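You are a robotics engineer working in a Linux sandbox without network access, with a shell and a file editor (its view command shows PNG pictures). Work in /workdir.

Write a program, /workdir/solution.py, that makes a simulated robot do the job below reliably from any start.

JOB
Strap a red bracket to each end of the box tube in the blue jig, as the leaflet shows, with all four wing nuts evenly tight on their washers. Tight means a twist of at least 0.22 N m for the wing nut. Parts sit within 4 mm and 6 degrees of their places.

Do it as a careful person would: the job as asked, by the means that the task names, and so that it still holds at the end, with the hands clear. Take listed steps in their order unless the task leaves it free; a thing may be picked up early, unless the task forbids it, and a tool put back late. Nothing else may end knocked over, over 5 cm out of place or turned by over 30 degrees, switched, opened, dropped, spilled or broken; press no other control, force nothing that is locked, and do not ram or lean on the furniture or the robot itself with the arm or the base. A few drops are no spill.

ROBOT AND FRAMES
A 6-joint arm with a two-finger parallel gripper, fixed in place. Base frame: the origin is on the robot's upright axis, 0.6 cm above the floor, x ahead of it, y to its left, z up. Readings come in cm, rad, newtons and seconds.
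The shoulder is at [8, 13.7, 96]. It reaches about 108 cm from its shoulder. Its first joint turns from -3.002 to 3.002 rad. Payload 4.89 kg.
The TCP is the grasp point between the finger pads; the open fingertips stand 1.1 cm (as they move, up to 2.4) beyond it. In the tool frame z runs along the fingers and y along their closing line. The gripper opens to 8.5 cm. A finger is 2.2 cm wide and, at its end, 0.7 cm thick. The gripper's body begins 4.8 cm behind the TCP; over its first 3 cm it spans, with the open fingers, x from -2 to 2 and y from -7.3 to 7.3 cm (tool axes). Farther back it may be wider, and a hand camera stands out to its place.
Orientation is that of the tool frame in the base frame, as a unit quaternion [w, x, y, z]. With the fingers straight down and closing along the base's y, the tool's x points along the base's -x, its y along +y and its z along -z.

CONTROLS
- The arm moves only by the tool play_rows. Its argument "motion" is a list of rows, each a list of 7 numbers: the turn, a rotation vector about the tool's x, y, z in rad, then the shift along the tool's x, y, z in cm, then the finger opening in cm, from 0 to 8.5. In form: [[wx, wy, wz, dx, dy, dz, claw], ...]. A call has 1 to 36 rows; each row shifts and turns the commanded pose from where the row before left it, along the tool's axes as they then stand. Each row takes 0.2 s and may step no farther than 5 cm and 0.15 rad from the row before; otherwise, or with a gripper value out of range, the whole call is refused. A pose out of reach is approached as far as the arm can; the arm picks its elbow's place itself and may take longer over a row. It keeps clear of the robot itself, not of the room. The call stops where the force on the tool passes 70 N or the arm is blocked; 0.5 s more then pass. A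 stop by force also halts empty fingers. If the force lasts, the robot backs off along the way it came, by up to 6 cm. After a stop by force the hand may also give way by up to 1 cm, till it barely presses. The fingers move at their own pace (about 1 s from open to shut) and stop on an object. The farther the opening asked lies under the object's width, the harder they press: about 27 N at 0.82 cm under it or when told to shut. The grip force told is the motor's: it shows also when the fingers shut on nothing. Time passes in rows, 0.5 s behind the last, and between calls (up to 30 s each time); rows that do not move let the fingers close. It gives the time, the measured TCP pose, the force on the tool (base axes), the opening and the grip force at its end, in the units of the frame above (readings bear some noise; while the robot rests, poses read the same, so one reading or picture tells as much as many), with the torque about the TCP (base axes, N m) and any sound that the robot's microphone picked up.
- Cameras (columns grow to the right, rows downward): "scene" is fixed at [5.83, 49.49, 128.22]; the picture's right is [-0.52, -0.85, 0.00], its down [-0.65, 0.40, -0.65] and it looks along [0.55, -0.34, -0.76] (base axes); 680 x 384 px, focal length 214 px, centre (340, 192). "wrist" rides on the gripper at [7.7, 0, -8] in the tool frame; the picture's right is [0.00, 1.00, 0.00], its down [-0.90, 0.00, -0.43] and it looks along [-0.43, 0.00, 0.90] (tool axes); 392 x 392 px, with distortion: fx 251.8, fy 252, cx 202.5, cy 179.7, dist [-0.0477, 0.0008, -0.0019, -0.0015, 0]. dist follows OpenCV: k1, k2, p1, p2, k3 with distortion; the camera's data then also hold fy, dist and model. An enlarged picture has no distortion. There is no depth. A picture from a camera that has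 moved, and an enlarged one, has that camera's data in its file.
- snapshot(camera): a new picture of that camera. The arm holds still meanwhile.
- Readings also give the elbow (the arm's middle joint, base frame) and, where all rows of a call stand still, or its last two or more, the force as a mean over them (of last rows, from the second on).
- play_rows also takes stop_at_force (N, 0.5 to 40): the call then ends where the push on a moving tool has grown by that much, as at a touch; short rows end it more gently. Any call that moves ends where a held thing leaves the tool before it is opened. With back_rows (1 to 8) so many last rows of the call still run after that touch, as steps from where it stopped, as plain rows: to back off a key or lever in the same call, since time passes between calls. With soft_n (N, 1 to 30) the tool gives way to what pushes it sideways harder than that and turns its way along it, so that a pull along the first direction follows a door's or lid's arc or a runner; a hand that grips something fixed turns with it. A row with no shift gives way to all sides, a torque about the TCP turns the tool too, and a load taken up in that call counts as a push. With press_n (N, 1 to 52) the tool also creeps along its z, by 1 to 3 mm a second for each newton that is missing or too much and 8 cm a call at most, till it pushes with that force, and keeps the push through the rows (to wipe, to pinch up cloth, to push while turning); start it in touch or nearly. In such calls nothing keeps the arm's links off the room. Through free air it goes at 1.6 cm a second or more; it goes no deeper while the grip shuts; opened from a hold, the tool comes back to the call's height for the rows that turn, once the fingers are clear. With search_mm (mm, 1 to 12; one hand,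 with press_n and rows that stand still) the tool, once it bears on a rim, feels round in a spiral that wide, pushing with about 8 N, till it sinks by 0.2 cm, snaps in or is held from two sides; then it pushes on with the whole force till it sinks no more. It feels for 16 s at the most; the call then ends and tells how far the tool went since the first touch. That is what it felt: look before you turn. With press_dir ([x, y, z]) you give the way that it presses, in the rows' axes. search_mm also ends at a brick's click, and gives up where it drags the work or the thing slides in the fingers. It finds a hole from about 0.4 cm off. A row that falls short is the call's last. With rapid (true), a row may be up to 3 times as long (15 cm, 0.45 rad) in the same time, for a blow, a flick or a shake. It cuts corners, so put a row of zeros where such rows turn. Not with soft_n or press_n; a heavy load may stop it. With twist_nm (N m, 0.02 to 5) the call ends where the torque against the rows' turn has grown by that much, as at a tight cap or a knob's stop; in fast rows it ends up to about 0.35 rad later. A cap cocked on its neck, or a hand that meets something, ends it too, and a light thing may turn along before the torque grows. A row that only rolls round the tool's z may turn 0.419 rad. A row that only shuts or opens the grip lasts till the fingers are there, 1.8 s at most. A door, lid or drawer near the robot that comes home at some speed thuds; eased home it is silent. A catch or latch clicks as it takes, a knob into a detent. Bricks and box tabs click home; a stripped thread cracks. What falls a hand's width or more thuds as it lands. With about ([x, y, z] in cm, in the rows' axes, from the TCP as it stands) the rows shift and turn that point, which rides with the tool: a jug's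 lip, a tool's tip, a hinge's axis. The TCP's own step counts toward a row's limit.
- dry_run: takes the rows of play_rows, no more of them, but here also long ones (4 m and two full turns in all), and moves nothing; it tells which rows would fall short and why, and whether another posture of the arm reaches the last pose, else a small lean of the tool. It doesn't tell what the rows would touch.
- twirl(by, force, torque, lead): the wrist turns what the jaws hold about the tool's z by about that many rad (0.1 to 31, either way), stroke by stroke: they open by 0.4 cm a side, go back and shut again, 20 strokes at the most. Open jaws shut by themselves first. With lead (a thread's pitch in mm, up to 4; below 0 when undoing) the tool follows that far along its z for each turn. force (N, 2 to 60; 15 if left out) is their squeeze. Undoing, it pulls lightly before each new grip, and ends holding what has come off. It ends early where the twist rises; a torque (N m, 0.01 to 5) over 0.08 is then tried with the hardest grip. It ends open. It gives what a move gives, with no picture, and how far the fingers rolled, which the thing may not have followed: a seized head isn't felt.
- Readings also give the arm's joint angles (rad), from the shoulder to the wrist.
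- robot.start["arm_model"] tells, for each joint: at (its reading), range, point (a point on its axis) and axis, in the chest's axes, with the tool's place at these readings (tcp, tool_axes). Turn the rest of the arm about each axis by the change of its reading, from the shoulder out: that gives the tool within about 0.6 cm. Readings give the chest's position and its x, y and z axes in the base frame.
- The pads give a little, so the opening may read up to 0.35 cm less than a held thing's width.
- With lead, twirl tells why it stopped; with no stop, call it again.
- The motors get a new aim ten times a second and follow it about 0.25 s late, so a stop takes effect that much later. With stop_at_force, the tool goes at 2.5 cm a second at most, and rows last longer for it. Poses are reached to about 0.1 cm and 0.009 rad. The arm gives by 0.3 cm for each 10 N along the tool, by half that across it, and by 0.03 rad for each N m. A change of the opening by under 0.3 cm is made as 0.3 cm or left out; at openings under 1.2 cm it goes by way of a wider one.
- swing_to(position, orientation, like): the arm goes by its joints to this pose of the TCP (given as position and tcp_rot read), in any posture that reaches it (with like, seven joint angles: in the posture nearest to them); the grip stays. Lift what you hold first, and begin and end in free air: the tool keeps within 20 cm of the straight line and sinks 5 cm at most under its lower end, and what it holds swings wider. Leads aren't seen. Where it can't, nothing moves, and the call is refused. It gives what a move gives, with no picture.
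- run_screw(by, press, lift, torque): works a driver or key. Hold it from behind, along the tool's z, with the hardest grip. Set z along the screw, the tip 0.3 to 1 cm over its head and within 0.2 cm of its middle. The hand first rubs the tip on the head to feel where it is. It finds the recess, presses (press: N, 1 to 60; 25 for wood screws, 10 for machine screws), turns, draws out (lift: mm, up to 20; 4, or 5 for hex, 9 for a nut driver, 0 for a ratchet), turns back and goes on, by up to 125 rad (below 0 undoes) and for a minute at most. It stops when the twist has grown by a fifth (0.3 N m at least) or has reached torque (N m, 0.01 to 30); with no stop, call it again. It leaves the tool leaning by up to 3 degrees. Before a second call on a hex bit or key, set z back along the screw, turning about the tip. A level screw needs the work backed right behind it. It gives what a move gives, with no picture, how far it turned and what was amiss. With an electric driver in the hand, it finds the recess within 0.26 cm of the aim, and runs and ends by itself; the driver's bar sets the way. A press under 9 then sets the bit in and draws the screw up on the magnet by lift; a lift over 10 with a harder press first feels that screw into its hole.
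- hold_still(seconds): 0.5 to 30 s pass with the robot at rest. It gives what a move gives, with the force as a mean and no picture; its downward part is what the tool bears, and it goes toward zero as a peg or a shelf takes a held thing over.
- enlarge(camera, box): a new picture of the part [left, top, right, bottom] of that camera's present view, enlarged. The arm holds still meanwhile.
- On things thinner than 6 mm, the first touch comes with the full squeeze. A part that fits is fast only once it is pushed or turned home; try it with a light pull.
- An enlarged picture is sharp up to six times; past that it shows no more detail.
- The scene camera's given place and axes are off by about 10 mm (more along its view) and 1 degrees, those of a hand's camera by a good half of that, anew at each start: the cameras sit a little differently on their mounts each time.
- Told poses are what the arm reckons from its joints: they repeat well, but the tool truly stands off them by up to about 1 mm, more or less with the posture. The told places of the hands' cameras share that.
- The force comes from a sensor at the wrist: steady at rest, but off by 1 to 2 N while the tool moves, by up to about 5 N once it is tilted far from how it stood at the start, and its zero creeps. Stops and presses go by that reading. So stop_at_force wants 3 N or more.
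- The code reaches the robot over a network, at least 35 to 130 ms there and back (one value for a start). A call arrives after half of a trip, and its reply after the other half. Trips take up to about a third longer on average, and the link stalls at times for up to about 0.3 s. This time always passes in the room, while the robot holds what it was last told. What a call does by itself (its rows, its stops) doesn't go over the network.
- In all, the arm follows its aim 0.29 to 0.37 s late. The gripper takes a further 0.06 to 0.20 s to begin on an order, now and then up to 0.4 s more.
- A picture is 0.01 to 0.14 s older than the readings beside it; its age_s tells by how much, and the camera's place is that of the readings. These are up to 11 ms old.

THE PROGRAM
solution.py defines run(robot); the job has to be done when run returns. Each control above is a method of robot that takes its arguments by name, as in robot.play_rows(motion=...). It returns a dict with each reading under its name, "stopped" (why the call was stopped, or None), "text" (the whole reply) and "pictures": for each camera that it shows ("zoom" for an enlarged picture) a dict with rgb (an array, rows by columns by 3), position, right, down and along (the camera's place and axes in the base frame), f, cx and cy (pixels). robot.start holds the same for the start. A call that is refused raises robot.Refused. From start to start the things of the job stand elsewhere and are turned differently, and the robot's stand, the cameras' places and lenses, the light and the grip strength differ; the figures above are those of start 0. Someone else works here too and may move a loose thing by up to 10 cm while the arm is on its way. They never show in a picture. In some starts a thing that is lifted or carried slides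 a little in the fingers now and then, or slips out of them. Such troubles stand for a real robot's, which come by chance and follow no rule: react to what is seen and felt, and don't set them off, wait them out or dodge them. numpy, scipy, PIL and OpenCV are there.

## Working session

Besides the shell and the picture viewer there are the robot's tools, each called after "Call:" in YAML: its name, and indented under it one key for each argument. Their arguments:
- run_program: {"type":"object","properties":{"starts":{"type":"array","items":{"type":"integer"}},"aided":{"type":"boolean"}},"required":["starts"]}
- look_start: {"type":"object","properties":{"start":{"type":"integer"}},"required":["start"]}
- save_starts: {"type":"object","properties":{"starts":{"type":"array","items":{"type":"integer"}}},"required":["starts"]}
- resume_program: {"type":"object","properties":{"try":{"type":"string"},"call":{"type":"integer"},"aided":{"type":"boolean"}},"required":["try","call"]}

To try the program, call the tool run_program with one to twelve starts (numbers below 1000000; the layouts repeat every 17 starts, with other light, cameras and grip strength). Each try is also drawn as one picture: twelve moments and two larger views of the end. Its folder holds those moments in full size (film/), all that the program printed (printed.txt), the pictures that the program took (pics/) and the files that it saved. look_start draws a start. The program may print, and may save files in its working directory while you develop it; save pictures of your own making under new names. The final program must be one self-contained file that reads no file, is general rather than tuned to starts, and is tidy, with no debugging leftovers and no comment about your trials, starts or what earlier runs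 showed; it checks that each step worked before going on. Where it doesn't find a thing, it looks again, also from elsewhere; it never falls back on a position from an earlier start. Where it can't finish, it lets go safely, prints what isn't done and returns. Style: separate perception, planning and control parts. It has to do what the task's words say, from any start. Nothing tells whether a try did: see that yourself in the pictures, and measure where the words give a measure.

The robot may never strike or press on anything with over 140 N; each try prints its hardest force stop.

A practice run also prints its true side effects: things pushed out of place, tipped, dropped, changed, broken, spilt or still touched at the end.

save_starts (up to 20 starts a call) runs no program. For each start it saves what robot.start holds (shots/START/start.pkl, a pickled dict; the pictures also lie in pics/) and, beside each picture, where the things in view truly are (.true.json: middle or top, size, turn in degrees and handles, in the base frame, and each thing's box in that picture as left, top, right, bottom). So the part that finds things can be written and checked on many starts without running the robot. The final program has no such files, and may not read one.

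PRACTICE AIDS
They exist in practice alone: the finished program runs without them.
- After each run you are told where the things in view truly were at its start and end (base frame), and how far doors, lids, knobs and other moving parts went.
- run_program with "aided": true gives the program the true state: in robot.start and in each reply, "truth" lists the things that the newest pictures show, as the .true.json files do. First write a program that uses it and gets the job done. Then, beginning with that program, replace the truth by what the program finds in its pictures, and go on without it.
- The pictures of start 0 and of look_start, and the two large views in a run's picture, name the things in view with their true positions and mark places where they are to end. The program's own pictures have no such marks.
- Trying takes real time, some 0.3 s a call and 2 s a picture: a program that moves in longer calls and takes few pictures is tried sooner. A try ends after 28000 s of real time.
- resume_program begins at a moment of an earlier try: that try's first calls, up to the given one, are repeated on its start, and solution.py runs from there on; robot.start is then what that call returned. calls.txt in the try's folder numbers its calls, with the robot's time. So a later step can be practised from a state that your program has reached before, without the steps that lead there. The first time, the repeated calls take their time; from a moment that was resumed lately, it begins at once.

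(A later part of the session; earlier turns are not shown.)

```bash
cd /workdir; cat src/e3_search.py src/f_kin.py src/g1_route.py
```

```text
def best_views(pictures, points, screens, count, least):
    """The pictures that show these points best, from different sides; each shows at least that share of them."""
    merits, centre = [], points.mean(0)
    for picture in pictures:
        inside = points[picture.holds(picture.project(points))]
        shown = np.sum(Boxes.join([picture.hand, screens]).entry(picture.eye, inside) > 0.99) / len(points)
        steep = unit(picture.eye - centre)[2]
        merits.append((shown >= least) * (shown * steep) ** 2 * min(picture.pixels_per_cm(centre), 16) ** 0.5)
    merits, chosen = np.array(merits), []
    while len(chosen) < count and merits.max(initial=0) > 0:
        best = merits.argmax()
        chosen.append(pictures[best])
        merits *= [0.5 if angle_between(p.eye - centre, chosen[-1].eye - centre) < 0.25 else 1 for p in pictures]
        merits[best] = 0
    return chosen


def guess(kind, pictures, rotations, centre, radius, world, but=(), most=4):
    """Rough (score, pose) pairs for such a thing lying, or kept on its board, in a square round a point."""
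    over = np.append(centre[:2], world.bench + (8 if kind.shape.radius < 3 else 2))
    floors = {round(world.floor(point, *but), 1) for point in square(over, radius, 7)}
    levels = [(floor, rotations) for floor in (floors if kind.pinches else [world.bench])]
    if kind.perch:
        levels.append((world.bench + kind.perch, kind.lying([np.eye(3)])))
    found = [entry for floor, turns in levels
             for entry in sweep(pictures, kind, turns, np.append(centre[:2], floor), radius, world, but, most)]
    return sorted(found, key=lambda entry: -entry[0])


def best_fit(kind, poses, pictures, world, but=()):
    """The best (pose, score) that fitting gives from some rough poses."""
    screens = world.obstacles(*but)[1:]
    fits = [fit(kind.shape, T, pictures, (2 * kind.cell, *NEAR), FREE, screens) for T in poses]
    return max((found for found in fits if world.has_room(kind, found[0], *but)), key=lambda found: found[1], default=(None, 0.0))


def recognise(thing, pictures, world):
    """The best (pose, score) for a thing in some close pictures of the place where it is thought to be."""
    kind = thing.kind
    turns = np.arange(6 if kind is NUT else 1) * math.pi / 6
    best = best_fit(kind, [thing.pose @ pose(rot(EZ * turn)) for turn in turns], pictures, world, [thing])
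    for rotations in (kind.lying, kind.tumbled):
        if best[1] < kind.sure + 0.12 * (kind is NUT):
            guesses = guess(kind, pictures, rotations(), thing.middle, 1.5, world, [thing], 10)
            best = max(best, best_fit(kind, [T for _, T in guesses[:12]], pictures, world, [thing]), key=lambda found: found[1])
            DEV("recognise", kind.name, rotations.__name__, best[1])  # DEV
    return best


def scan(kind, pictures, world, tile=9.0):
    """Where on the bench the pictures show such a thing that is not yet known, as (merit, score, pose)."""
    screens, guesses, found = world.obstacles()[1:], [], []
    for centre in square(world.jig[:3, 3], 8 * tile, 9):
        points = square(centre + 0.5 * EZ, tile)
        points = points[world.on_bench(points, 1.0)]
        views = best_views(pictures, points, screens, 3, 0.15) if len(points) else []
        guesses += guess(kind, views, kind.lying(), centre, tile, world) if views else []
    for rough, T in sorted(guesses, key=lambda entry: -entry[0]):
        if len(found) < 14 and world.on_bench(apply(T, kind.shape.middle), 1.0) and world.has_room(kind, T):
            views = best_views(pictures, apply(T, kind.shape.points[::9]), screens, 4, 0.35)
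            T, score = best_fit(kind, [T], views, world)
            found.append((score + 0.7 * rough, score, T))
    return [entry for entry in found if entry[1] > 0]


def find_clutter(pictures, world, cell=0.25):
    """Spots on the bench with edges that no known thing explains, as (strength, place)."""
    X, Y = np.meshgrid(*(np.arange(low, high, cell) for low, high in BENCH.T))
    spots = apply(world.jig, np.stack([X, Y, np.full_like(X, 0.5)], -1))
    total, views = np.zeros((2, *X.shape))
    solid = world.obstacles()[1:]
    raised = solid[(solid.half[:, 2] > 0.65) | (solid.half[:, :2].min(1) < 4)]
    for picture in pictures:
        scale = picture.pixels_per_cm(picture.on_level(picture.size / 2, world.bench))
        bare = 1 - picture.covered(Boxes.join([picture.hand, raised]).grown(0.15)).astype(np.float32)
        picture.trace(bare, world.drawn(), 0, int(3 + 0.35 * scale))
        power = picture.slopes(0.06 * scale)[..., ::2].sum(2) ** 2
        uv = picture.project(spots)
        weight = picture.holds(uv) * unit(picture.eye - spots)[..., 2] ** 4 * min(scale, 14)
        total += weight * world.on_bench(picture.on_level(uv, world.bench), 0.7) * sample(bare * power / (power + 0.07 ** 4), uv)
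        views += weight * (0.4 + 0.6 * sample(bare, uv))
    strength = cv2.GaussianBlur(total, (0, 0), 0.8 / cell) / (cv2.GaussianBlur(views, (0, 0), 0.8 / cell) + 1)
    peaks = (strength == cv2.dilate(strength, np.ones((13, 13)))) & (strength > 0.1)
    return list(zip(strength[peaks], spots[peaks]))


def find_leaflet(pictures, world):
    """The best (pose, score) for the leaflet standing at the bench's back."""
    fits = []
    for x in range(-20, 16, 5):
        T = world.jig @ pose(None, (x, BENCH[1, 1] - 13, -PLATE))
        views = best_views(pictures, apply(T, LEAFLET.shape.points[::9]), Boxes.around([]), 3, 0.2)
        fits.append(fit(LEAFLET.shape, T, views, (3, 3, 2, 1.5, 1, 0.6, 0.3, 0.2), FLAT))
    return max(fits, key=lambda found: found[1])


def take_stock(pictures, world, strictness, blanks):
    """Adds the missing things that the pictures show to the world.

    strictness runs up to 1. blanks are (kind, place) pairs where a closer look has found nothing.
    """
    for kind in world.missing():
        found = []
        if kind is NUT:
            found = [(strength + 1, strength / 0.33 * kind.sure, kind.shape.resting(np.eye(3), place, world.floor(place)))
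                     for strength, place in find_clutter(pictures, world)]
        if kind is not NUT or strictness < 0.5:
            found += scan(kind, pictures, world)

        def merit(entry):
            return entry[0] - 0.15 * sum(k is kind and norm(apply(entry[2], kind.shape.middle) - at) < 2 for k, at in blanks)

        for _, score, T in sorted(found, key=merit, reverse=True):
            if kind in world.missing() and score > strictness * kind.sure and (kind is NUT or world.has_room(kind, T)):
                world.things.append(Thing(kind, T))
                DEV("stock", kind.name, score, apply(inv(world.jig), world.things[-1].middle).round(1))  # DEV


# ======================================================================
# Planning: the arm's kinematics and the room it takes up
# ======================================================================

def fingertip(opening):
    """How far the fingertips stand beyond the TCP; they swing on an arc."""
    return math.sqrt(5.7 ** 2 - (opening / 2 - 0.55) ** 2) - 3.27


def finger_boxes(opening, sweep=None):
    """The two fingers in the tool frame; with sweep, all the room they take on the way to that opening."""
    other = opening if sweep is None else sweep
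    y0, y1, z = min(opening, other) / 2, max(opening, other) / 2, max(fingertip(opening), fingertip(other))
    return Boxes.around(mirrored(block((-1.1, 1.1), (y0, y1 + 0.75), (z - 3.8, z)), "y")
                        + mirrored(block((-0.9, 0.9), (y1 + 0.7, y1 + 1.25), (z - 3.8, z - 0.6)), "y"))


def knuckle_boxes(opening):
    y, z = opening / 2, fingertip(opening)
    return Boxes.around(mirrored(block((-1.5, 1.5), (y, y + 3.2), (z - 6.0, z - 3.8)), "y")
                        + mirrored(block((-2, 2), (0.6 * y, max(6.3, y + 3.1)), (-10.5, z - 5.6)), "y")
                        + [block((-2, 2), (-3, 3), (-10.5, -4.8))])


HAND_BODY = Boxes.join([
    Boxes.around([block((-3.8, 3.8), (-3.8, 3.8), (-19, -8.6)), block((-5.7, -3), (-1.5, 1.5), (-12.3, -7.7)),
                  block((3, 8), (-0.8, 0.8), (-12.5, -9))]),
    Boxes.around([block((-1.7, 1.7), (-2.2, 2.2), (-3.0, 0.5))]).at(pose(rot(EY * -0.443), (7.7, 0, -7.9)))])


def hand_boxes(opening, sweep=None):
    return Boxes.join([finger_boxes(opening, sweep), knuckle_boxes(opening).grown(0.15), HAND_BODY.grown(0.4)])


class Kinematics:
    """Closed-form kinematics of the six-joint arm in its elbow-up, wrist-out posture."""

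    JOINTS = [0, 1, 3, 4, 5, 6]
    # Balls (middle, radius) that enclose the hand with room to spare.
    BALLS = np.array([(0, 0, -20, 6.3), (0, 0, -13, 7), (0, 4, -6, 6), (0, -4, -6, 6), (0, 0, 0, 8), (8, 0, -9, 6)])

    def __init__(self, start):
        model = start["arm_model"]
        point = np.array(model["point"])[self.JOINTS]
        sideways = heading(model["at"][0] + math.pi / 2)
        self.base = point[0] + start["chest position"]
        self.limits = np.array(model["range"])[self.JOINTS] + (0.06, -0.06)
        self.limits[2, 0], self.limits[4] = 0.25, (0.3, 2.8)
        self.upper = norm(np.cross(point[2] - point[1], sideways))
        self.fore = norm(np.cross(point[3] - point[2], sideways))
        self.offset = (point[4] - point[0]) @ sideways
        along = np.array(model["tool_axes"])[:, 2]
        self.link = norm(np.cross(model["tcp"] - point[4], along))
        self.hand = (model["tcp"] - point[4]) @ along
        self.bodies = [Boxes.around(pieces).grown(0.8) for pieces in (
            [block((-4, 4), (-4.5, 5), (0, self.fore + 4))],
            [block((-4, 4), (-5, self.offset + 4), (-4, 4)),
             block((-5.8, self.link), (self.offset - 4, self.offset + 4), (-4, 4))],
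            [block((-3.9, 3.9), (-3.9, 3.9), (-self.hand - 5.8, -19))])]

    def _frames(self, q):
        """Frames at the elbow, the wrist's first joint and the tool."""
        turn = rot(EZ * q[0])
        elbow = pose(turn @ rot(EY * (q[1] + q[2])), self.base + turn @ rot(EY * q[1]) @ EZ * self.upper)
        wrist = pose(turn @ rot(EY * (q[1] + q[2] - q[3])), apply(elbow, EZ * self.fore))
        R = wrist[:3, :3] @ rot(EX * (math.pi / 2 - q[4])) @ np.diag([-1.0, 1, -1]) @ rot(EZ * q[5])
        return elbow, wrist, pose(R, apply(wrist, (self.link, self.offset, 0)) + R[:, 2] * self.hand)

    def forward(self, q):
        return self._frames(q)[2]

    def inverse(self, T, strict=True):
        """The joint angles for a tool pose, or None if it is out of reach (strict: or cramped)."""
        z = T[:3, 2]
        centre = T[:3, 3] - self.hand * z - self.base
        radius = math.hypot(centre[0], centre[1])
        if radius < 2 * self.offset:
            return None
        swing = azimuth(centre) - math.asin(self.offset / radius)
        out, sideways = heading(swing), heading(swing + math.pi / 2)
        pitch = math.atan2(-z @ out, -z[2])
        link = out * math.cos(pitch) - EZ * math.sin(pitch)
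        r, h = (centre - self.link * link) @ out, centre[2] - self.link * link[2]
        cosine = (r * r + h * h - self.upper ** 2 - self.fore ** 2) / (2 * self.upper * self.fore)
        if abs(cosine) > 1:
            return None
        elbow = math.acos(cosine)
        shoulder = math.atan2(r, h) - math.atan2(self.fore * math.sin(elbow), self.upper + self.fore * cosine)
        roll = math.atan2(link @ T[:3, 1], -link @ T[:3, 0])
        q = np.array([swing, shoulder, elbow, shoulder + elbow - pitch, angle_between(z, sideways), roll])
        if not strict:
            return q
        within = ((q > self.limits[:, 0]) & (q < self.limits[:, 1])).all()
        off_pedestal = min(r, centre @ out) > 30 or min(h, centre[2]) > 10
        return q if within and off_pedestal and self._off_forearm(T, out, shoulder, r * out + h * EZ) else None

    def _off_forearm(self, T, out, shoulder, wrist):
        """Whether the hand is well clear of the forearm; if it is not, the arm changes its posture unbidden."""
        elbow = self.upper * (math.sin(shoulder) * out + math.cos(shoulder) * EZ)
        along, balls = (wrist - elbow) / self.fore, apply(T, self.BALLS[:, :3]) - self.base - elbow
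        apart = balls - np.minimum(balls @ along, self.fore)[:, None] * along
        return bool(((apart ** 2).sum(1) > (self.BALLS[:, 3] + 5.3) ** 2).all())

    def boxes(self, q):
        """The forearm and the wrist."""
        return Boxes.join([body.at(T) for body, T in zip(self.bodies, self._frames(q))])


def eased(steps):
    """Shares of the way, row by row, for a move that is so many full steps long."""
    count = math.ceil(steps + 1.0) if steps > 0.3 else 1
    k = np.arange(count)
    speed = np.minimum(1, (np.minimum(k, k[::-1]) + 1) / 2)
    return np.cumsum(speed) / speed.sum()


class Space:
    """The free room for the arm, with its fingers at some opening and perhaps a load (boxes in the tool frame)."""

    def __init__(self, kinematics, obstacles, opening, load=None):
        self.kin, self.obstacles = kinematics, obstacles
        self.front = Boxes.join([hand_boxes(opening)] + ([] if load is None else [load]))

    def clearance(self, T, most=2.0):
        """The least gap to the obstacles with the tool at T, or -inf if T is out of reach."""
        q = self.kin.inverse(T)
        if q is None:
            return -math.inf
        return Boxes.join([self.front.at(T), self.kin.boxes(q)]).clearance(self.obstacles, most)

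    def leg(self, A, B, step):
        """Poses from A to B: straight for the TCP, while the wrist turns the way its joints allow."""
        qa, qb = self.kin.inverse(A, strict=False), self.kin.inverse(B, strict=False)
        if qa is None or qb is None:
            return None

        def along(s):
            return pose(self.kin.forward(qa + s * (qb - qa))[:3, :3], (1 - s) * A[:3, 3] + s * B[:3, 3])

        marks = [along(s)[:3, :3] for s in np.linspace(0, 1, 7)]
        turn = 6 * max(norm(rotvec(a.T @ b) * (1, 1, 0.5)) for a, b in itertools.pairwise(marks))
        return [along(s) for s in eased(max(gap(A, B)[0] / step, turn / (0.032 * step)))]

    def route(self, A, B, step=4.5):
        """Poses along a clear way from A to B, or None."""
        ends = [(T, max(-1.0, self.clearance(T)) - 0.1) for T in (A, B)]

        def clear(T):
            needed = min(1.5, *(room + 0.15 * gap(T, end)[0] for end, room in ends))
            return self.clearance(T) >= needed or gap(T, A)[0] < 0.5

        def raised(T, level, inward):
            return shifted(T, EZ * max(0.0, level - T[2, 3]) - inward * unit((T[:3, 3] - self.kin.base) * (1, 1, 0)))

        top = max(A[2, 3], B[2, 3])
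        ways = [[]] + [[raised(A, top + up, a), raised(B, top + up, b)] for up in (0, 4, 9, 16, 26)
                       for a, b in ((0, 0), (3, 3), (0, 12), (12, 0), (12, 12), (25, 25))]
        for way in ways:
            poses = []
            for a, b in itertools.pairwise([A, *way, B]):
                leg = self.leg(a, b, step) if max(gap(a, b)) > 1e-3 else []
                if leg is None or not all(map(clear, leg[::-1])):
                    break
                poses += leg
            else:
                if all(clear(blend(a, b, 0.5)) for a, b in itertools.pairwise([A, *poses])):
                    return poses or [B]
        return None

    def viewpoints(self, mount, target, distances, elevations, azimuths, start):
        """Clear tool poses that aim the camera at the target, those nearest to start first."""
        q0, found = self.kin.inverse(start, strict=False), []
        for rank, (distance, elevation) in enumerate(itertools.product(distances, elevations)):
            for turn in azimuths:
                way = heading(turn) * math.cos(elevation) - EZ * math.sin(elevation)
                T = pose(frame_zx(way, np.cross(EZ, heading(turn))), target - distance * way) @ inv(mount)
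                if self.clearance(T) > 1.5:
                    found.append((0.5 * rank + np.abs(self.kin.inverse(T) - q0) @ (1, 1, 1, 1, 1, 0.5), T))
        return [T for _, T in sorted(found, key=lambda entry: entry[0])]
```

```bash
cd /workdir; cat src/g2_grasp.py src/h_arm.py
```

```text
class Grasps:
    """All the ways to hold a kind of part: tool poses in the part's frame, and the room that the hand takes."""

    PLAY = 0.5      # the least by which the fingers open wider than the part

    def __init__(self, kind):
        rows = []
        for pinch in kind.pinches:
            line, width = pinch.line, pinch.width
            room, shut = hand_boxes(width + self.PLAY, width), hand_boxes(width + 0.3)
            first = np.cross(line, np.cross(line, EZ if abs(line[2]) < 0.9 else EY))
            ways = [rot(line * k * math.pi / 18) @ first for k in range(36)] if pinch.approach is None else [pinch.approach]
            for z, side, (x, depth) in itertools.product(ways, (1, -1), pinch.places):
                R = frame_zx(z, np.cross(side * line, z))
                G = pose(R, pinch.middle - R @ (x, 0, fingertip(width) - depth))
                covered = pinch.second is None or (pinch.second @ z < 0 and abs(x + pinch.second @ R[:, 0]) < 0.9)
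                if covered and shut.at(G).clearance(kind.shape.boxes, 0.5) > -0.1 * (pinch.second is not None):
                    rows.append((G, width, pinch.cost + 0.1 / depth + 0.1 / (1.1 - abs(x)), pinch.firm, room.at(G)))
        self.poses, self.width, self.cost, self.firm = (np.array(column) for column in list(zip(*rows))[:4])
        self.count = len(rows[0][4].middle)
        self.hands = Boxes.join([row[4] for row in rows])

    def boxes(self, index):
        return self.hands[(np.reshape(index, (-1, 1)) * self.count + np.arange(self.count)).ravel()]


class Hop:
    """One pick and place: the tool's pose in the part's frame, the part's width there, and where the part goes."""

    def __init__(self, grasp, width, target, last):
        self.grasp, self.width, self.target, self.last = grasp, width, target, last


class Planner:
    """Finds the grasps, and the halts for changing them, that bring a part to a goal."""

    HOP_COST = 2.0

    def __init__(self, kinematics, world):
        self.kin, self.world = kinematics, world
        self._grasps = {}

    def grasps(self, kind):
        if kind not in self._grasps:
            self._grasps[kind] = Grasps(kind)
        return self._grasps[kind]

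    def free_spots(self, thing, count, keep_clear=None):
        """The roomiest places for a thing on the front of the bench, some way apart."""
        world, radius = self.world, thing.shape.radius
        local = np.array(list(itertools.product(np.arange(-46, 28, 1.5), BENCH[0, 1] + radius + np.array([1.6, 4, 8]))))
        spots = apply(world.jig, np.column_stack([local, np.full(len(local), -PLATE)]))
        others = Boxes.join([world.obstacles(thing)[1:]] + ([] if keep_clear is None else [keep_clear]))
        room = others.distance(spots + 0.4 * EZ) - radius
        merit = np.minimum(room, 3.0) - 0.03 * np.abs(local[:, 0]) - 0.1 * (local[:, 1] - BENCH[0, 1])
        chosen = []
        for k in np.argsort(-merit):
            if room[k] > -0.25 * radius and len(chosen) < count and all(norm(spots[k] - s) > 9 for s in chosen):
                chosen.append(spots[k])
        return chosen

    def lay_outs(self, thing, rests, spots, headings=12):
        """(cost, pose) for the thing lying free at these spots."""
        others, first = self.world.obstacles(thing)[1:], azimuth(self.world.jig[:3, 0])
        poses = [(cost, thing.shape.resting(rot(EZ * (first + 2 * math.pi * k / headings)) @ R, spot, spot[2]))
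                 for spot in spots for R, cost in rests if cost is not None for k in range(headings)]
        return [(cost, T) for cost, T in poses if thing.shape.boxes.at(T).clearance(others) > 0.7]

    def _rough_costs(self, grasps, T):
        """The least that each grasp can cost with the part at T, going by the tool's tilt and its reach."""
        tools = T @ grasps.poses
        z, tcp = tools[:, :3, 2], tools[:, :3, 3]
        tilt = np.arccos(np.clip(-z[:, 2], -1, 1))
        tip = tcp[:, 2] + 2.1 * z[:, 2] - 1.1 * np.abs(tools[:, 2, 0]) - (grasps.width / 2 + 1) * np.abs(tools[:, 2, 1])
        wrist = np.linalg.norm(tcp - self.kin.hand * z - self.kin.base, axis=1)
        possible = (tilt < rad(78)) & (tip > self.world.bench) & (wrist < self.kin.upper + self.kin.fore + self.kin.link)
        return np.where(possible, 0.15 * tilt + 0.5 * tilt ** 2 + 0.3 * tilt ** 4, np.inf)

    def _true_costs(self, grasps, T, rough, obstacles):
        """The rough costs, with what nearness to obstacles and to the joints' limits adds to them."""
        costs, index, joints = np.full(len(rough), np.inf), [], []
        for k in np.nonzero(np.isfinite(rough))[0]:
            tool = T @ grasps.poses[k]
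            q = self.kin.inverse(tool)
            if q is not None and self.kin.inverse(shifted(tool, 8 * EZ)) is not None:
                index.append(k)
                joints.append(q)
        if not index:
            return costs
        hands, joints = grasps.boxes(index).at(T), np.array(joints)
        below = hands.gaps(obstacles[:1], 0.1).reshape(len(index), -1).min(1)
        beside = hands.gaps(obstacles[1:], 0.6).reshape(len(index), -1).min(1)
        spare = np.minimum(joints - self.kin.limits[:, 0], self.kin.limits[:, 1] - joints).min(1)
        for k, q, low, near, left in zip(index, joints, below, beside, spare):
            if min(low, near) > 0.01 and left > 0.04 and self.kin.boxes(q).clearance(obstacles, 0.6) > 0.3:
                costs[k] = rough[k] + 3 * (0.6 - near) ** 2 + 2 * max(0.0, 0.3 - left)
        return costs

    def next_hop(self, thing, goals, firm=True, shun=()):
        """The first hop of the cheapest way to one of the goals, given as (cost, pose); None if there is no way.

        Grasps near the tool poses in shun cost extra.
        """
        grasps, obstacles = self.grasps(thing.kind), self.world.obstacles(thing)
        halts = self.lay_outs(thing, thing.kind.rests, self.free_spots(thing, 3))
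        stations = [(np.inf, thing.pose), *goals, *halts]
        fees = np.array([fee for fee, _ in stations])
        is_goal = np.isin(np.arange(len(stations)), 1 + np.arange(len(goals)))
        costs = np.array([self._rough_costs(grasps, T) for _, T in stations], np.float32)
        if firm:
            costs[np.ix_(is_goal, ~grasps.firm)] = np.inf
        for tool in shun:
            costs[0] += 1.5 * (((thing.pose @ grasps.poses)[:, :3, :3] * tool[:3, :3]).sum((1, 2)) > 2.8)
        checked = set()
        while True:
            way = self._cheapest_way(costs, grasps.cost + self.HOP_COST, fees, is_goal)
            if way is None:
                return None
            fresh = [s for s in (0, way[-1][1], *(s for _, s in way)) if s not in checked]
            if not fresh:
                g, s = way[0]
                DEV("plan", thing.kind.name, len(checked), "checked;", [(round(math.degrees(math.acos(-(stations[a][1] @ grasps.poses[k])[2, 2] * .99999))), round(math.degrees(math.acos(-(stations[b][1] @ grasps.poses[k])[2, 2] * .99999))), float(grasps.width[k]), round(float(costs[a, k] + costs[b, k] + grasps.cost[k] + fees[b]), 1)) for a, (k, b) in zip([0] + [x for _, x in way], way)])  # DEV
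                return Hop(grasps.poses[g], float(grasps.width[g]), stations[s][1], bool(is_goal[s]))
            costs[fresh[0]] = self._true_costs(grasps, stations[fresh[0]][1], costs[fresh[0]], obstacles)
            checked.add(fresh[0])

    @staticmethod
    def _cheapest_way(costs, grasp_fees, fees, is_goal):
        """(grasp, station) pairs that lead from station 0 to a goal in three hops at most."""
        ahead, layers, best, hops = np.where(is_goal, fees, np.inf), [], np.inf, 0
        while len(layers) < 3 and best > (len(layers) + 1) * grasp_fees.min():
            arriving = costs + ahead[:, None].astype(np.float32)
            leaving = costs + (arriving.min(0) + grasp_fees).astype(np.float32)
            layers.append((leaving, arriving))
            if leaving[0].min() < best:
                best, hops = leaving[0].min(), len(layers)
            ahead = np.where(is_goal, np.inf, leaving.min(1) + fees)
        way, station = [], 0
        for leaving, arriving in layers[:hops][::-1]:
            grasp = int(leaving[station].argmin())
            station = int(arriving[:, grasp].argmin())
            way.append((grasp, station))
        return way or None


# ======================================================================
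# Control: the arm and the hand's camera
# ======================================================================

class Setback(Exception):
    """A step did not work out; it may be tried anew."""


class Arm:
    """Moves the tool to poses given in the base frame, and keeps the latest readings."""

    GIVE = 0.03     # cm that the arm yields along the tool for each newton

    def __init__(self, robot):
        self.robot = robot
        self.kin = Kinematics(robot.start)
        self._take(robot.start)
        self.aim, self.claw = self.pose, self.opening

    def _take(self, reply):
        w, x, y, z = reply["tcp_rot"]
        self.pose = pose(Rotation.from_quat([x, y, z, w]).as_matrix(), reply["position"])
        self.force, self.torque = np.array(reply["wrist_force"], float), np.array(reply["torque"], float)
        self.opening, self.squeeze = reply["opening"], reply["finger_force"]
        self.stopped, self.text = reply["stopped"], reply["text"]
        self.reply = reply  # DEV

    def play(self, poses, **options):
        """Leads the tool through the poses, a row each. Gives why it stopped early, or None."""
        for first in range(0, len(poses), 36):
            part = [self.aim, *poses[first:first + 36]]
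            steps = [inv(a) @ b for a, b in itertools.pairwise(part)]
            rows = np.array([[*rotvec(D[:3, :3]), *D[:3, 3], np.clip(self.claw, 0, 8.5)] for D in steps])
            rapid = not options and np.linalg.norm(rows[:, :3], axis=1).max() > 0.148
            self._take(self.robot.play_rows(motion=rows.round(6).tolist(), **({"rapid": True} if rapid else options)))
            self.aim = self.pose if self.stopped else part[-1]
            if self.stopped:
                break
            if "press_n" in options:
                crept = apply(inv(self.aim), self.pose[:3, 3]) * ((1, 1, 1) if "search_mm" in options else EZ)
                self.aim = self.aim @ pose(None, crept - EZ * self.GIVE * (self.force @ self.aim[:3, 2]))
        return self.stopped

    def follow(self, poses):
        """Goes along a route that should be free."""
        if self.play(poses) or gap(self.pose, poses[-1])[0] > 1.5:
            self.aim = self.pose
            raise Setback(f"a move was cut short ({self.stopped})")
        self.aim = blend(self.aim, self.pose, 0.5)

    def line(self, T, step=2.5, **options):
        shift, turn = gap(self.aim, T)
        return self.play([blend(self.aim, T, s) for s in eased(max(shift / step, turn / 0.1))], **options)

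    def settle(self, T):
        """Goes to a pose close by, and makes up for what the first move leaves."""
        self.line(T)
        for _ in range(2):
            shift, turn = gap(T, self.pose)
            if shift > 0.07 or turn > 0.008:
                self.aim = self.pose
                self.line(T)

    def feel(self, T, force=4.0, slow=0.7):
        """Goes straight to T, the last of the way slowly, unless it touches something first. Tells if it did.

        A jolt can pass for a touch, so only a stop that comes twice at the same place counts.
        """
        start, last = self.aim, -1.0
        length = gap(start, T)[0]
        for _ in range(6):
            done = (self.aim - start)[:3, 3] @ unit((T - start)[:3, 3])
            if done < last + 0.06:
                break
            marks, last = [done], done
            while marks[-1] < length - 1e-6:
                brisk = len(marks) > (4 if done else 1) and marks[-1] + 0.4 < length - slow
                marks.append(min(length, marks[-1] + (0.4 if brisk else 0.12)))
            if len(marks) < 2 or not self.play([blend(start, T, m / length) for m in marks[1:]], stop_at_force=force):
                return False
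        return True

    def grip(self, opening):
        self.claw = opening
        self.play([self.aim] * 2)

    def rest(self, seconds=0.5):
        self._take(self.robot.hold_still(seconds=seconds))


class Eye:
    """The camera on the hand."""

    def __init__(self, arm):
        self.arm = arm
        shot = arm.robot.snapshot(camera="wrist")["pictures"]["wrist"]
        self.whole = Picture(shot)
        self.told_mount = inv(arm.pose) @ self.whole.told
        self.correction = np.eye(4)

    @property
    def mount(self):
        return self.told_mount @ self.correction

    def take(self, middle=None, half=185.0):
        """A picture of the square around a pixel of the whole view."""
        half = float(np.clip(half, 33, 185))
        u, v = np.clip(self.whole.size / 2 if middle is None else middle, half, self.whole.size - half).tolist()
        box = [int(u - half), int(v - half), int(u + half), int(v + half)]
        picture = Picture(self.arm.robot.enlarge(camera="wrist", box=box)["pictures"]["zoom"], self.correction)
        picture.tool = picture.told @ inv(self.told_mount)
        opening = self.arm.opening
        picture.hand = Boxes.join([finger_boxes(opening).grown(0.08), knuckle_boxes(opening).grown(0.1)]).at(picture.tool)
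        DEV_picture(picture, self)  # DEV
        return picture

    def frame(self, points, border=1.0):
        """A picture that just holds these points with a border (cm) around them."""
        self.whole.camera = self.arm.pose @ self.mount
        uv = np.clip(self.whole.project(points), 0, self.whole.size)
        half = np.ptp(uv, axis=0).max() / 2 + border * self.whole.pixels_per_cm(points.mean(0))
        return self.take((uv.min(0) + uv.max(0)) / 2, half)
```

```bash
cd /workdir; cat src/i1_scout.py src/i2_handle.py; cat mk.sh dev/devhooks.py dev/truthw.py dev/t_scan.py
```

```text
class Pilot:
    """Takes the hand, and the thing it holds, about the workplace without touching anything."""

    def __init__(self, arm, world):
        self.arm, self.world = arm, world
        self.held, self.hold = None, None

    def space(self):
        load = None if self.held is None else self.held.shape.boxes.at(self.hold)
        return Space(self.arm.kin, self.world.obstacles(self.held), self.arm.opening, load)

    def travel(self, T):
        route = self.space().route(self.arm.aim, T, 4.5 if self.held is None else 3.0)
        if route is not None:
            self.arm.follow(route + route[-1:])
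        return route is not None


class Scout:
    """Carries the camera to where it is needed, and keeps what is known of the workplace up to date."""

    def __init__(self, pilot, eye):
        self.pilot, self.eye, self.arm, self.world = pilot, eye, pilot.arm, pilot.world

    def view(self, target, distances, elevations, azimuths, suits=lambda eye: True):
        """Aims the camera at a point; angles are in degrees, azimuths against the jig's y. Tells if it could."""
        ahead = azimuth(self.world.jig[:3, 1])
        poses = self.pilot.space().viewpoints(self.eye.mount, target, distances, np.radians(elevations),
                                              ahead + np.radians(azimuths), self.arm.aim)
        return any(suits((T @ self.eye.mount)[:3, 3]) and self.pilot.travel(T) for T in poses)

    def close_ups(self, thing, count=3, border=1.0):
        """Pictures of a thing from well separated sides that leave it in open view."""
        middle, pictures = thing.middle, []
        points = apply(thing.pose, thing.shape.points[::7])
        screens, distance = self.world.obstacles(thing)[1:], 14 + 1.5 * thing.shape.radius
        if self.arm.opening < 8:
            self.arm.grip(8.5)

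        def suits(eye, apart, shown):
            return (all(angle_between(eye - middle, p.eye - middle) > rad(apart) for p in pictures)
                    and np.mean(screens.entry(eye, points) > 0.99) >= shown)

        for apart, shown in ((42, 0.9), (35, 0.7), (35, 0.4), (25, 0.0)):
            while len(pictures) < count and self.view(
                    middle, (distance, distance + 7), (62, 45) if pictures else (70, 55), range(-180, 180, 30),
                    lambda eye: suits(eye, apart, shown)):
                pictures.append(self.eye.frame(points, border))
        return pictures

    def gauge(self):
        """Finds out exactly where the jig is, and how the camera sits on the hand, by looking and by a touch."""
        world, pictures = self.world, []
        for elevation, turn in ((65, 0), (38, 0), (38, 80), (65, 130), (95, 90), (95, 0), (95, -90), (65, -130), (38, -80)):
            if self.view(world.jig[:3, 3], (23, 27, 32), (elevation, 0.7 * elevation + 20), [turn]):
                pictures.append(self.eye.take())
        self._calibrate(pictures, None)
        over = world.jig @ pose(frame_zx(-EZ, -EY), (0, 0, fingertip(0)))
        spots = [over @ pose(None, (x, y, 0)) for x in (0, -4, 4) for y in (0, -2, 2)]
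        others = Boxes.join([thing.boxes for thing in world.things])
        spot = max(spots, key=lambda T: min(6.0, others.distance(T[:3, 3])[0]))
        self.arm.grip(0)
        if self.pilot.travel(shifted(spot, 3 * EZ)) and self.arm.feel(shifted(spot, -0.8 * EZ), slow=1.6):
            height = self.arm.pose[2, 3] - fingertip(0)
            self.arm.line(shifted(spot, 6 * EZ))
            DEV("touch", height - world.jig[2, 3])  # DEV
            self._calibrate(pictures, height)

    def _calibrate(self, pictures, height):
        for reach in ((1.6, 1.2, 0.8, 0.5), (0.8, 0.5), ()) if height is None else [()]:
            fits = [(p, *fit(JIG, self.world.jig, [p], (*reach, 0.3, 0.2, 0.1))) for p in pictures]
            least = 0.7 * max(score for _, _, score in fits)
            self.eye.correction, self.world.jig, miss = calibrate([(p, T) for p, T, s in fits if s > least], height)
            DEV("calibrate", [round(s, 2) for _, _, s in fits], self.eye.correction[:3, 3], self.world.jig[:3, 3], miss)  # DEV
            for picture in pictures:
                picture.camera = picture.told @ self.eye.correction

    def examine(self, thing, count=3):
        """Finds a thing's exact pose near where it is thought to be; gives the pictures and the fit's score."""
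        pictures = self.close_ups(thing, count, 1.5)
        screens = self.world.obstacles(thing)[1:]
        T, score = fit(thing.shape, thing.pose, pictures, (2 * thing.kind.cell, *NEAR), FREE, screens)
        DEV("examine", thing.kind.name, score)  # DEV
        if thing.kind is NUT or score < 0.5:
            T, score = max((T, score), recognise(thing.kind, pictures, thing.middle, 1.5, self.world, [thing]), key=lambda f: f[1])
        DEV_fit("examine", thing, T, score, pictures, self.world)  # DEV
        thing.pose = T
        return pictures, score


class Handler:
    """Picks things up and puts them down."""

    def __init__(self, scout):
        self.scout, self.pilot, self.eye = scout, scout.pilot, scout.eye
        self.arm, self.world = scout.arm, scout.world

    def _opening_for(self, tool, width, thing):
        """How far the fingers may open around a thing without meeting anything else."""
        others = self.world.obstacles(thing)[1:]
        least = min(0.2, finger_boxes(width + Grasps.PLAY).at(tool).clearance(others) - 0.01)
        return next(min(8.5, width + play) for play in (1.8, 1.4, 1.0, 0.75, Grasps.PLAY)
                    if finger_boxes(width + play).at(tool).clearance(others) > least)

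    def _standoff(self, tool, opening, length=5.0):
        """A pose from which the open hand can go straight to the tool pose."""
        space = Space(self.arm.kin, self.world.obstacles(), opening)
        least = min(0.2, space.clearance(tool) - 0.03)
        up = unit(EZ - tool[:3, 1] * tool[2, 1])
        for share in (0.0, 0.3, 0.6):
            way = unit(share * up - (1 - share) * tool[:3, 2])
            if all(space.clearance(shifted(tool, d * way)) > least for d in np.arange(0.5, length + 0.1, 0.5)):
                return shifted(tool, length * way)
        return shifted(tool, length * up)

    def pick(self, thing, hop, pictures):
        arm = self.arm
        tool = thing.pose @ hop.grasp
        opening = self._opening_for(tool, hop.width, thing)
        if not self.pilot.travel(self._standoff(tool, opening)):
            raise Setback(f"no clear way to the {thing.kind.name}")
        picture = self.eye.frame(apply(thing.pose, thing.shape.corners))
        T, score = fit(thing.shape, thing.pose, [picture], NEAR, FLAT, self.world.obstacles(thing)[1:])
        DEV_fit("last look", thing, T, score, [picture], self.world)  # DEV
        arm.grip(opening)
        floor = self.world.floor(apply(tool, EZ * 2))
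        height = finger_boxes(opening).at(tool).lowest() - floor
        if finger_boxes(hop.width).at(tool).lowest() - floor < 0.2:
            touched = arm.feel(shifted(tool, 0.3 * EZ), slow=0.1) or arm.feel(shifted(tool, -(height + 0.4) * EZ), 3.0, 1.0)
            short = arm.pose[2, 3] - tool[2, 3] + height
            DEV("touch floor", touched, short, "height", height)  # DEV
            if short > 0.25:
                raise Setback(f"the fingers met something on their way round the {thing.kind.name}")
            tool = shifted(tool, short * EZ * touched)
            arm.line(tool)
        elif arm.feel(tool):
            raise Setback(f"the fingers met something on their way round the {thing.kind.name}")
        arm.grip(0)
        DEV("gripped", arm.opening, "of", hop.width, arm.squeeze, "F", arm.force, "off", (inv(tool) @ arm.pose)[:3, 3])  # DEV
        off = (inv(tool) @ arm.pose)[:3, 3] * (1, 0, 1)
        self.pilot.held, self.pilot.hold = thing, shifted(inv(hop.grasp), -off)
        arm.line(shifted(arm.aim, 4 * EZ), 1.5)
        DEV("lifted", arm.opening, arm.squeeze, "F", arm.force)  # DEV
        self.check_hold()

    def check_hold(self):
        """Looks how the held thing sits in the fingers."""
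        thing, arm = self.pilot.held, self.arm
        picture = self.eye.frame(apply(arm.pose @ self.pilot.hold, thing.shape.corners), 0.7)
        pinch = picture.tool @ pose(None, EZ * (fingertip(arm.opening) - 0.4))
        thing.pose = picture.tool @ self.pilot.hold
        T, score = fit(thing.shape, thing.pose, [picture], NEAR, (0.03, 0.1, 0.03, 0.15, 0.03, 0.1), about=pinch)
        DEV_fit("in hand", thing, T, score, [picture], self.world, pinch)  # DEV
        thing.pose, self.pilot.hold = T, inv(picture.tool) @ T

    def bring(self, target, height):
        """Carries the held thing to that height over a target pose."""
        tool = shifted(target, height * EZ) @ inv(self.pilot.hold)
        if not any(self.pilot.travel(shifted(tool, above * EZ)) for above in (0, 2, 4)):
            raise Setback(f"no clear way for the {self.pilot.held.kind.name}")
        if gap(self.arm.aim, tool)[0] > 1:
            self.arm.line(tool, 1.0)
        self.check_hold()
        self.arm.settle(shifted(target, height * EZ) @ inv(self.pilot.hold))

    def lower(self, target, force=4.0, beyond=0.3, slow=1.0):
        """Lowers the held thing until it bears on something; gives its height over the target then."""
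        self.arm.feel(shifted(target, -beyond * EZ) @ inv(self.pilot.hold), force, slow)
        return self.height_over(target)

    def height_over(self, target):
        height = (self.arm.pose @ self.pilot.hold)[2, 3] - target[2, 3]
        DEV("height", height, "lateral", ((self.arm.pose @ self.pilot.hold)[:3, 3] - target[:3, 3]) @ self.world.jig[:3, :2], "F", self.arm.force, self.arm.torque, self.arm.opening)  # DEV
        return height

    def release(self):
        """Lets go and draws the hand back."""
        thing, arm = self.pilot.held, self.arm
        thing.pose, self.pilot.held = arm.pose @ self.pilot.hold, None
        arm.grip(self._opening_for(arm.pose, arm.opening + 0.1, thing))
        arm.line(self._standoff(arm.pose, arm.opening), 1.5)


cat /workdir/src/*.py /workdir/dev/devhooks.py /workdir/dev/truthw.py "$@" > /workdir/solution.py; python -c "import ast;ast.parse(open('/workdir/solution.py').read())"
import pickle,time,traceback
DEVLOG={'pics':[],'events':[]}
np.set_printoptions(precision=3,suppress=True,linewidth=170)
DEVTXT=[]; DEVT0=time.time()
def DEV_picture(p,eye):
    p.id=len(DEVLOG['pics'])
    DEVLOG['pics'].append(dict(png=cv2.imencode('.png',p.rgb)[1],told=p.told,camera=p.camera,f=p.f,centre=p.centre,tool=p.tool,opening=eye.arm.opening,t=eye.arm.reply['time_s']))
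def DEV(*a):
    DEVTXT.append(f"[{len(DEVLOG['pics'])-1}|{DEVLOG.get('calls',0)}] "+' '.join(f'{x:.3f}' if isinstance(x,(float,np.floating)) else str(x) for x in a))
def DEV_event(name,**k): DEVLOG['events'].append(dict(name=name,pic=len(DEVLOG['pics'])-1,**k))
class DEV_Robot:
    def __init__(s,r): s._r=r; s.start=r.start; s.Refused=r.Refused; DEVLOG['calls']=0; DEVLOG['truth']={}
    def __getattr__(s,n):
        def f(**k):
            r=getattr(s._r,n)(**k); DEVLOG['calls']+=1
            if 'truth' in r: DEVLOG['truth'][len(DEVLOG['pics'])]=r['truth']
            extra=[l for l in r['text'].split('\n') if l.split(':')[0] not in ('time_s','position','tcp_rot','wrist_force','torque','opening','finger_force','joint angles','elbow','chest position','chest axes','taken','mean force') and not l.startswith('joints allow') and 'times; it has' not in l and 'changed by as much as was asked' not in l]
            if extra: DEV('   >>',n,' / '.join(extra)[:400])
            return r
        return f
def DEV_run(body,robot):
    try: body(DEV_Robot(robot))
    except Exception: DEV(traceback.format_exc()); print(traceback.format_exc()[-600:])
    DEV('real',time.time()-DEVT0,'cpu',time.process_time())
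    pickle.dump(DEVLOG,open('log.pkl','wb')); open('log.txt','w').write('\n'.join(DEVTXT)+'\n')

DEV_NAMES={'strap':'black bolt strap','tube':'box tube','bracket':'red angle bracket','washer':'large washer'}
def DEV_fit(tag,thing,T,score,pictures,world,frame=None):
    F=world.jig if frame is None else frame; c=thing.shape.middle if frame is None else apply(inv(thing.pose),frame[:3,3])
    mid=apply(T,thing.shape.middle); tr=''
    if DEVLOG['truth']:
        cand=[t for t in DEVLOG['truth'][max(DEVLOG['truth'])] if t['name']==DEV_NAMES.get(thing.kind.name,thing.kind.name)]
        if cand:
            t=min(cand,key=lambda t:norm(t['centre']-mid)); tr=f"| truth-fit {((t['centre']-mid)@F[:3,:3]).round(2)} tilt {t['tilt']}"
    DEV(tag,thing.kind.name,f'{score:.2f} at',apply(inv(world.jig),mid).round(2),f'tilt {math.degrees(angle_between(T[:3,2],EZ)):.1f} moved',((apply(T,c)-apply(thing.pose,c))@F[:3,:3]).round(2),np.degrees(rotvec(T[:3,:3]@thing.pose[:3,:3].T)@F[:3,:3]).round(1),tr)
    DEV_event('fit',tag=tag,kind=thing.kind.name,T=T,score=score,pics=[p.id for p in pictures],world=[(t.kind.name,t.pose) for t in world.things if t is not thing],jig=world.jig,prior=thing.pose)
def truth_world(things,J):
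    """world from truth; nuts get only a rough place"""
    W=World(J); z=W.bench
    for t in things:
        c=np.array(t['centre']); R=rot(EZ*rad(t['yaw'])); n=t['name']
        if n=='box tube': W.things.append(Thing(TUBE,pose(R,[*c[:2],z+3])))
        if n=='peg board': W.things.append(Thing(PEG_BOARD,pose(R,[*c[:2],z])))
        if n=='batten board': W.things.append(Thing(BATTEN_BOARD,pose(R,[*c[:2],z])))
        if n=='leaflet': W.things.append(Thing(LEAFLET,pose(R,[*c[:2],z])@pose(None,(0,-6.05,0))))
        if n=='large washer': W.things.append(Thing(WASHER,pose(J[:3,:3],[*c[:2],z+2.3])))
        if n=='red angle bracket': W.things.append(Thing(BRACKET,BRACKET.shape.resting(rot(HALF_TURN)@R,c,z+1.9)))
        if n=='black bolt strap': W.things.append(Thing(STRAP,STRAP.shape.resting(R@rot(EX*rad(-92)),c,z)))
    for t in things:
        c=np.array(t['centre'])
        if t['name']=='wing nut': W.things.append(Thing(NUT,NUT.shape.resting(rot(EZ*rad(t['yaw']))@rot(EX*rad(t['tilt'])),c,W.floor(c+.2*EZ))))
    return W
def uniq(things):
    out=[]
    for t in things:
        if not any(u['name']==t['name'] and norm(np.subtract(u['centre'],t['centre']))<1 for u in out): out.append(t)
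    return out
exec(open('/workdir/dev/lib.py').read())
cv2.setNumThreads(1)
for s in map(int,sys.argv[1:]):
    L=survey_log(s); J=L['J']; TW=truth_world(uniq(L['things']),J); P=L['P'][1:10]+L['P'][10:35:3]; W=World(J); t=time.time(); SC=[]
    def DEV(*a): SC.append(a[2])
    T,sc=find_leaflet(P,W); W.things.append(Thing(LEAFLET,T)); SC.append(sc)
    take_stock(P,W,.55,[])
    print(s,f'{time.time()-t:.0f}s',[k.name for k in W.missing()],' '.join(f"{th.kind.name[:2]}{sc:.2f}"+(f'({d:.1f})' if d>(1.3 if th.kind is NUT else .5) else '') for th,sc in zip(W.things,SC) for d in [min(norm(th.middle-u.middle) for u in TW.all(th.kind))]),flush=True)
```

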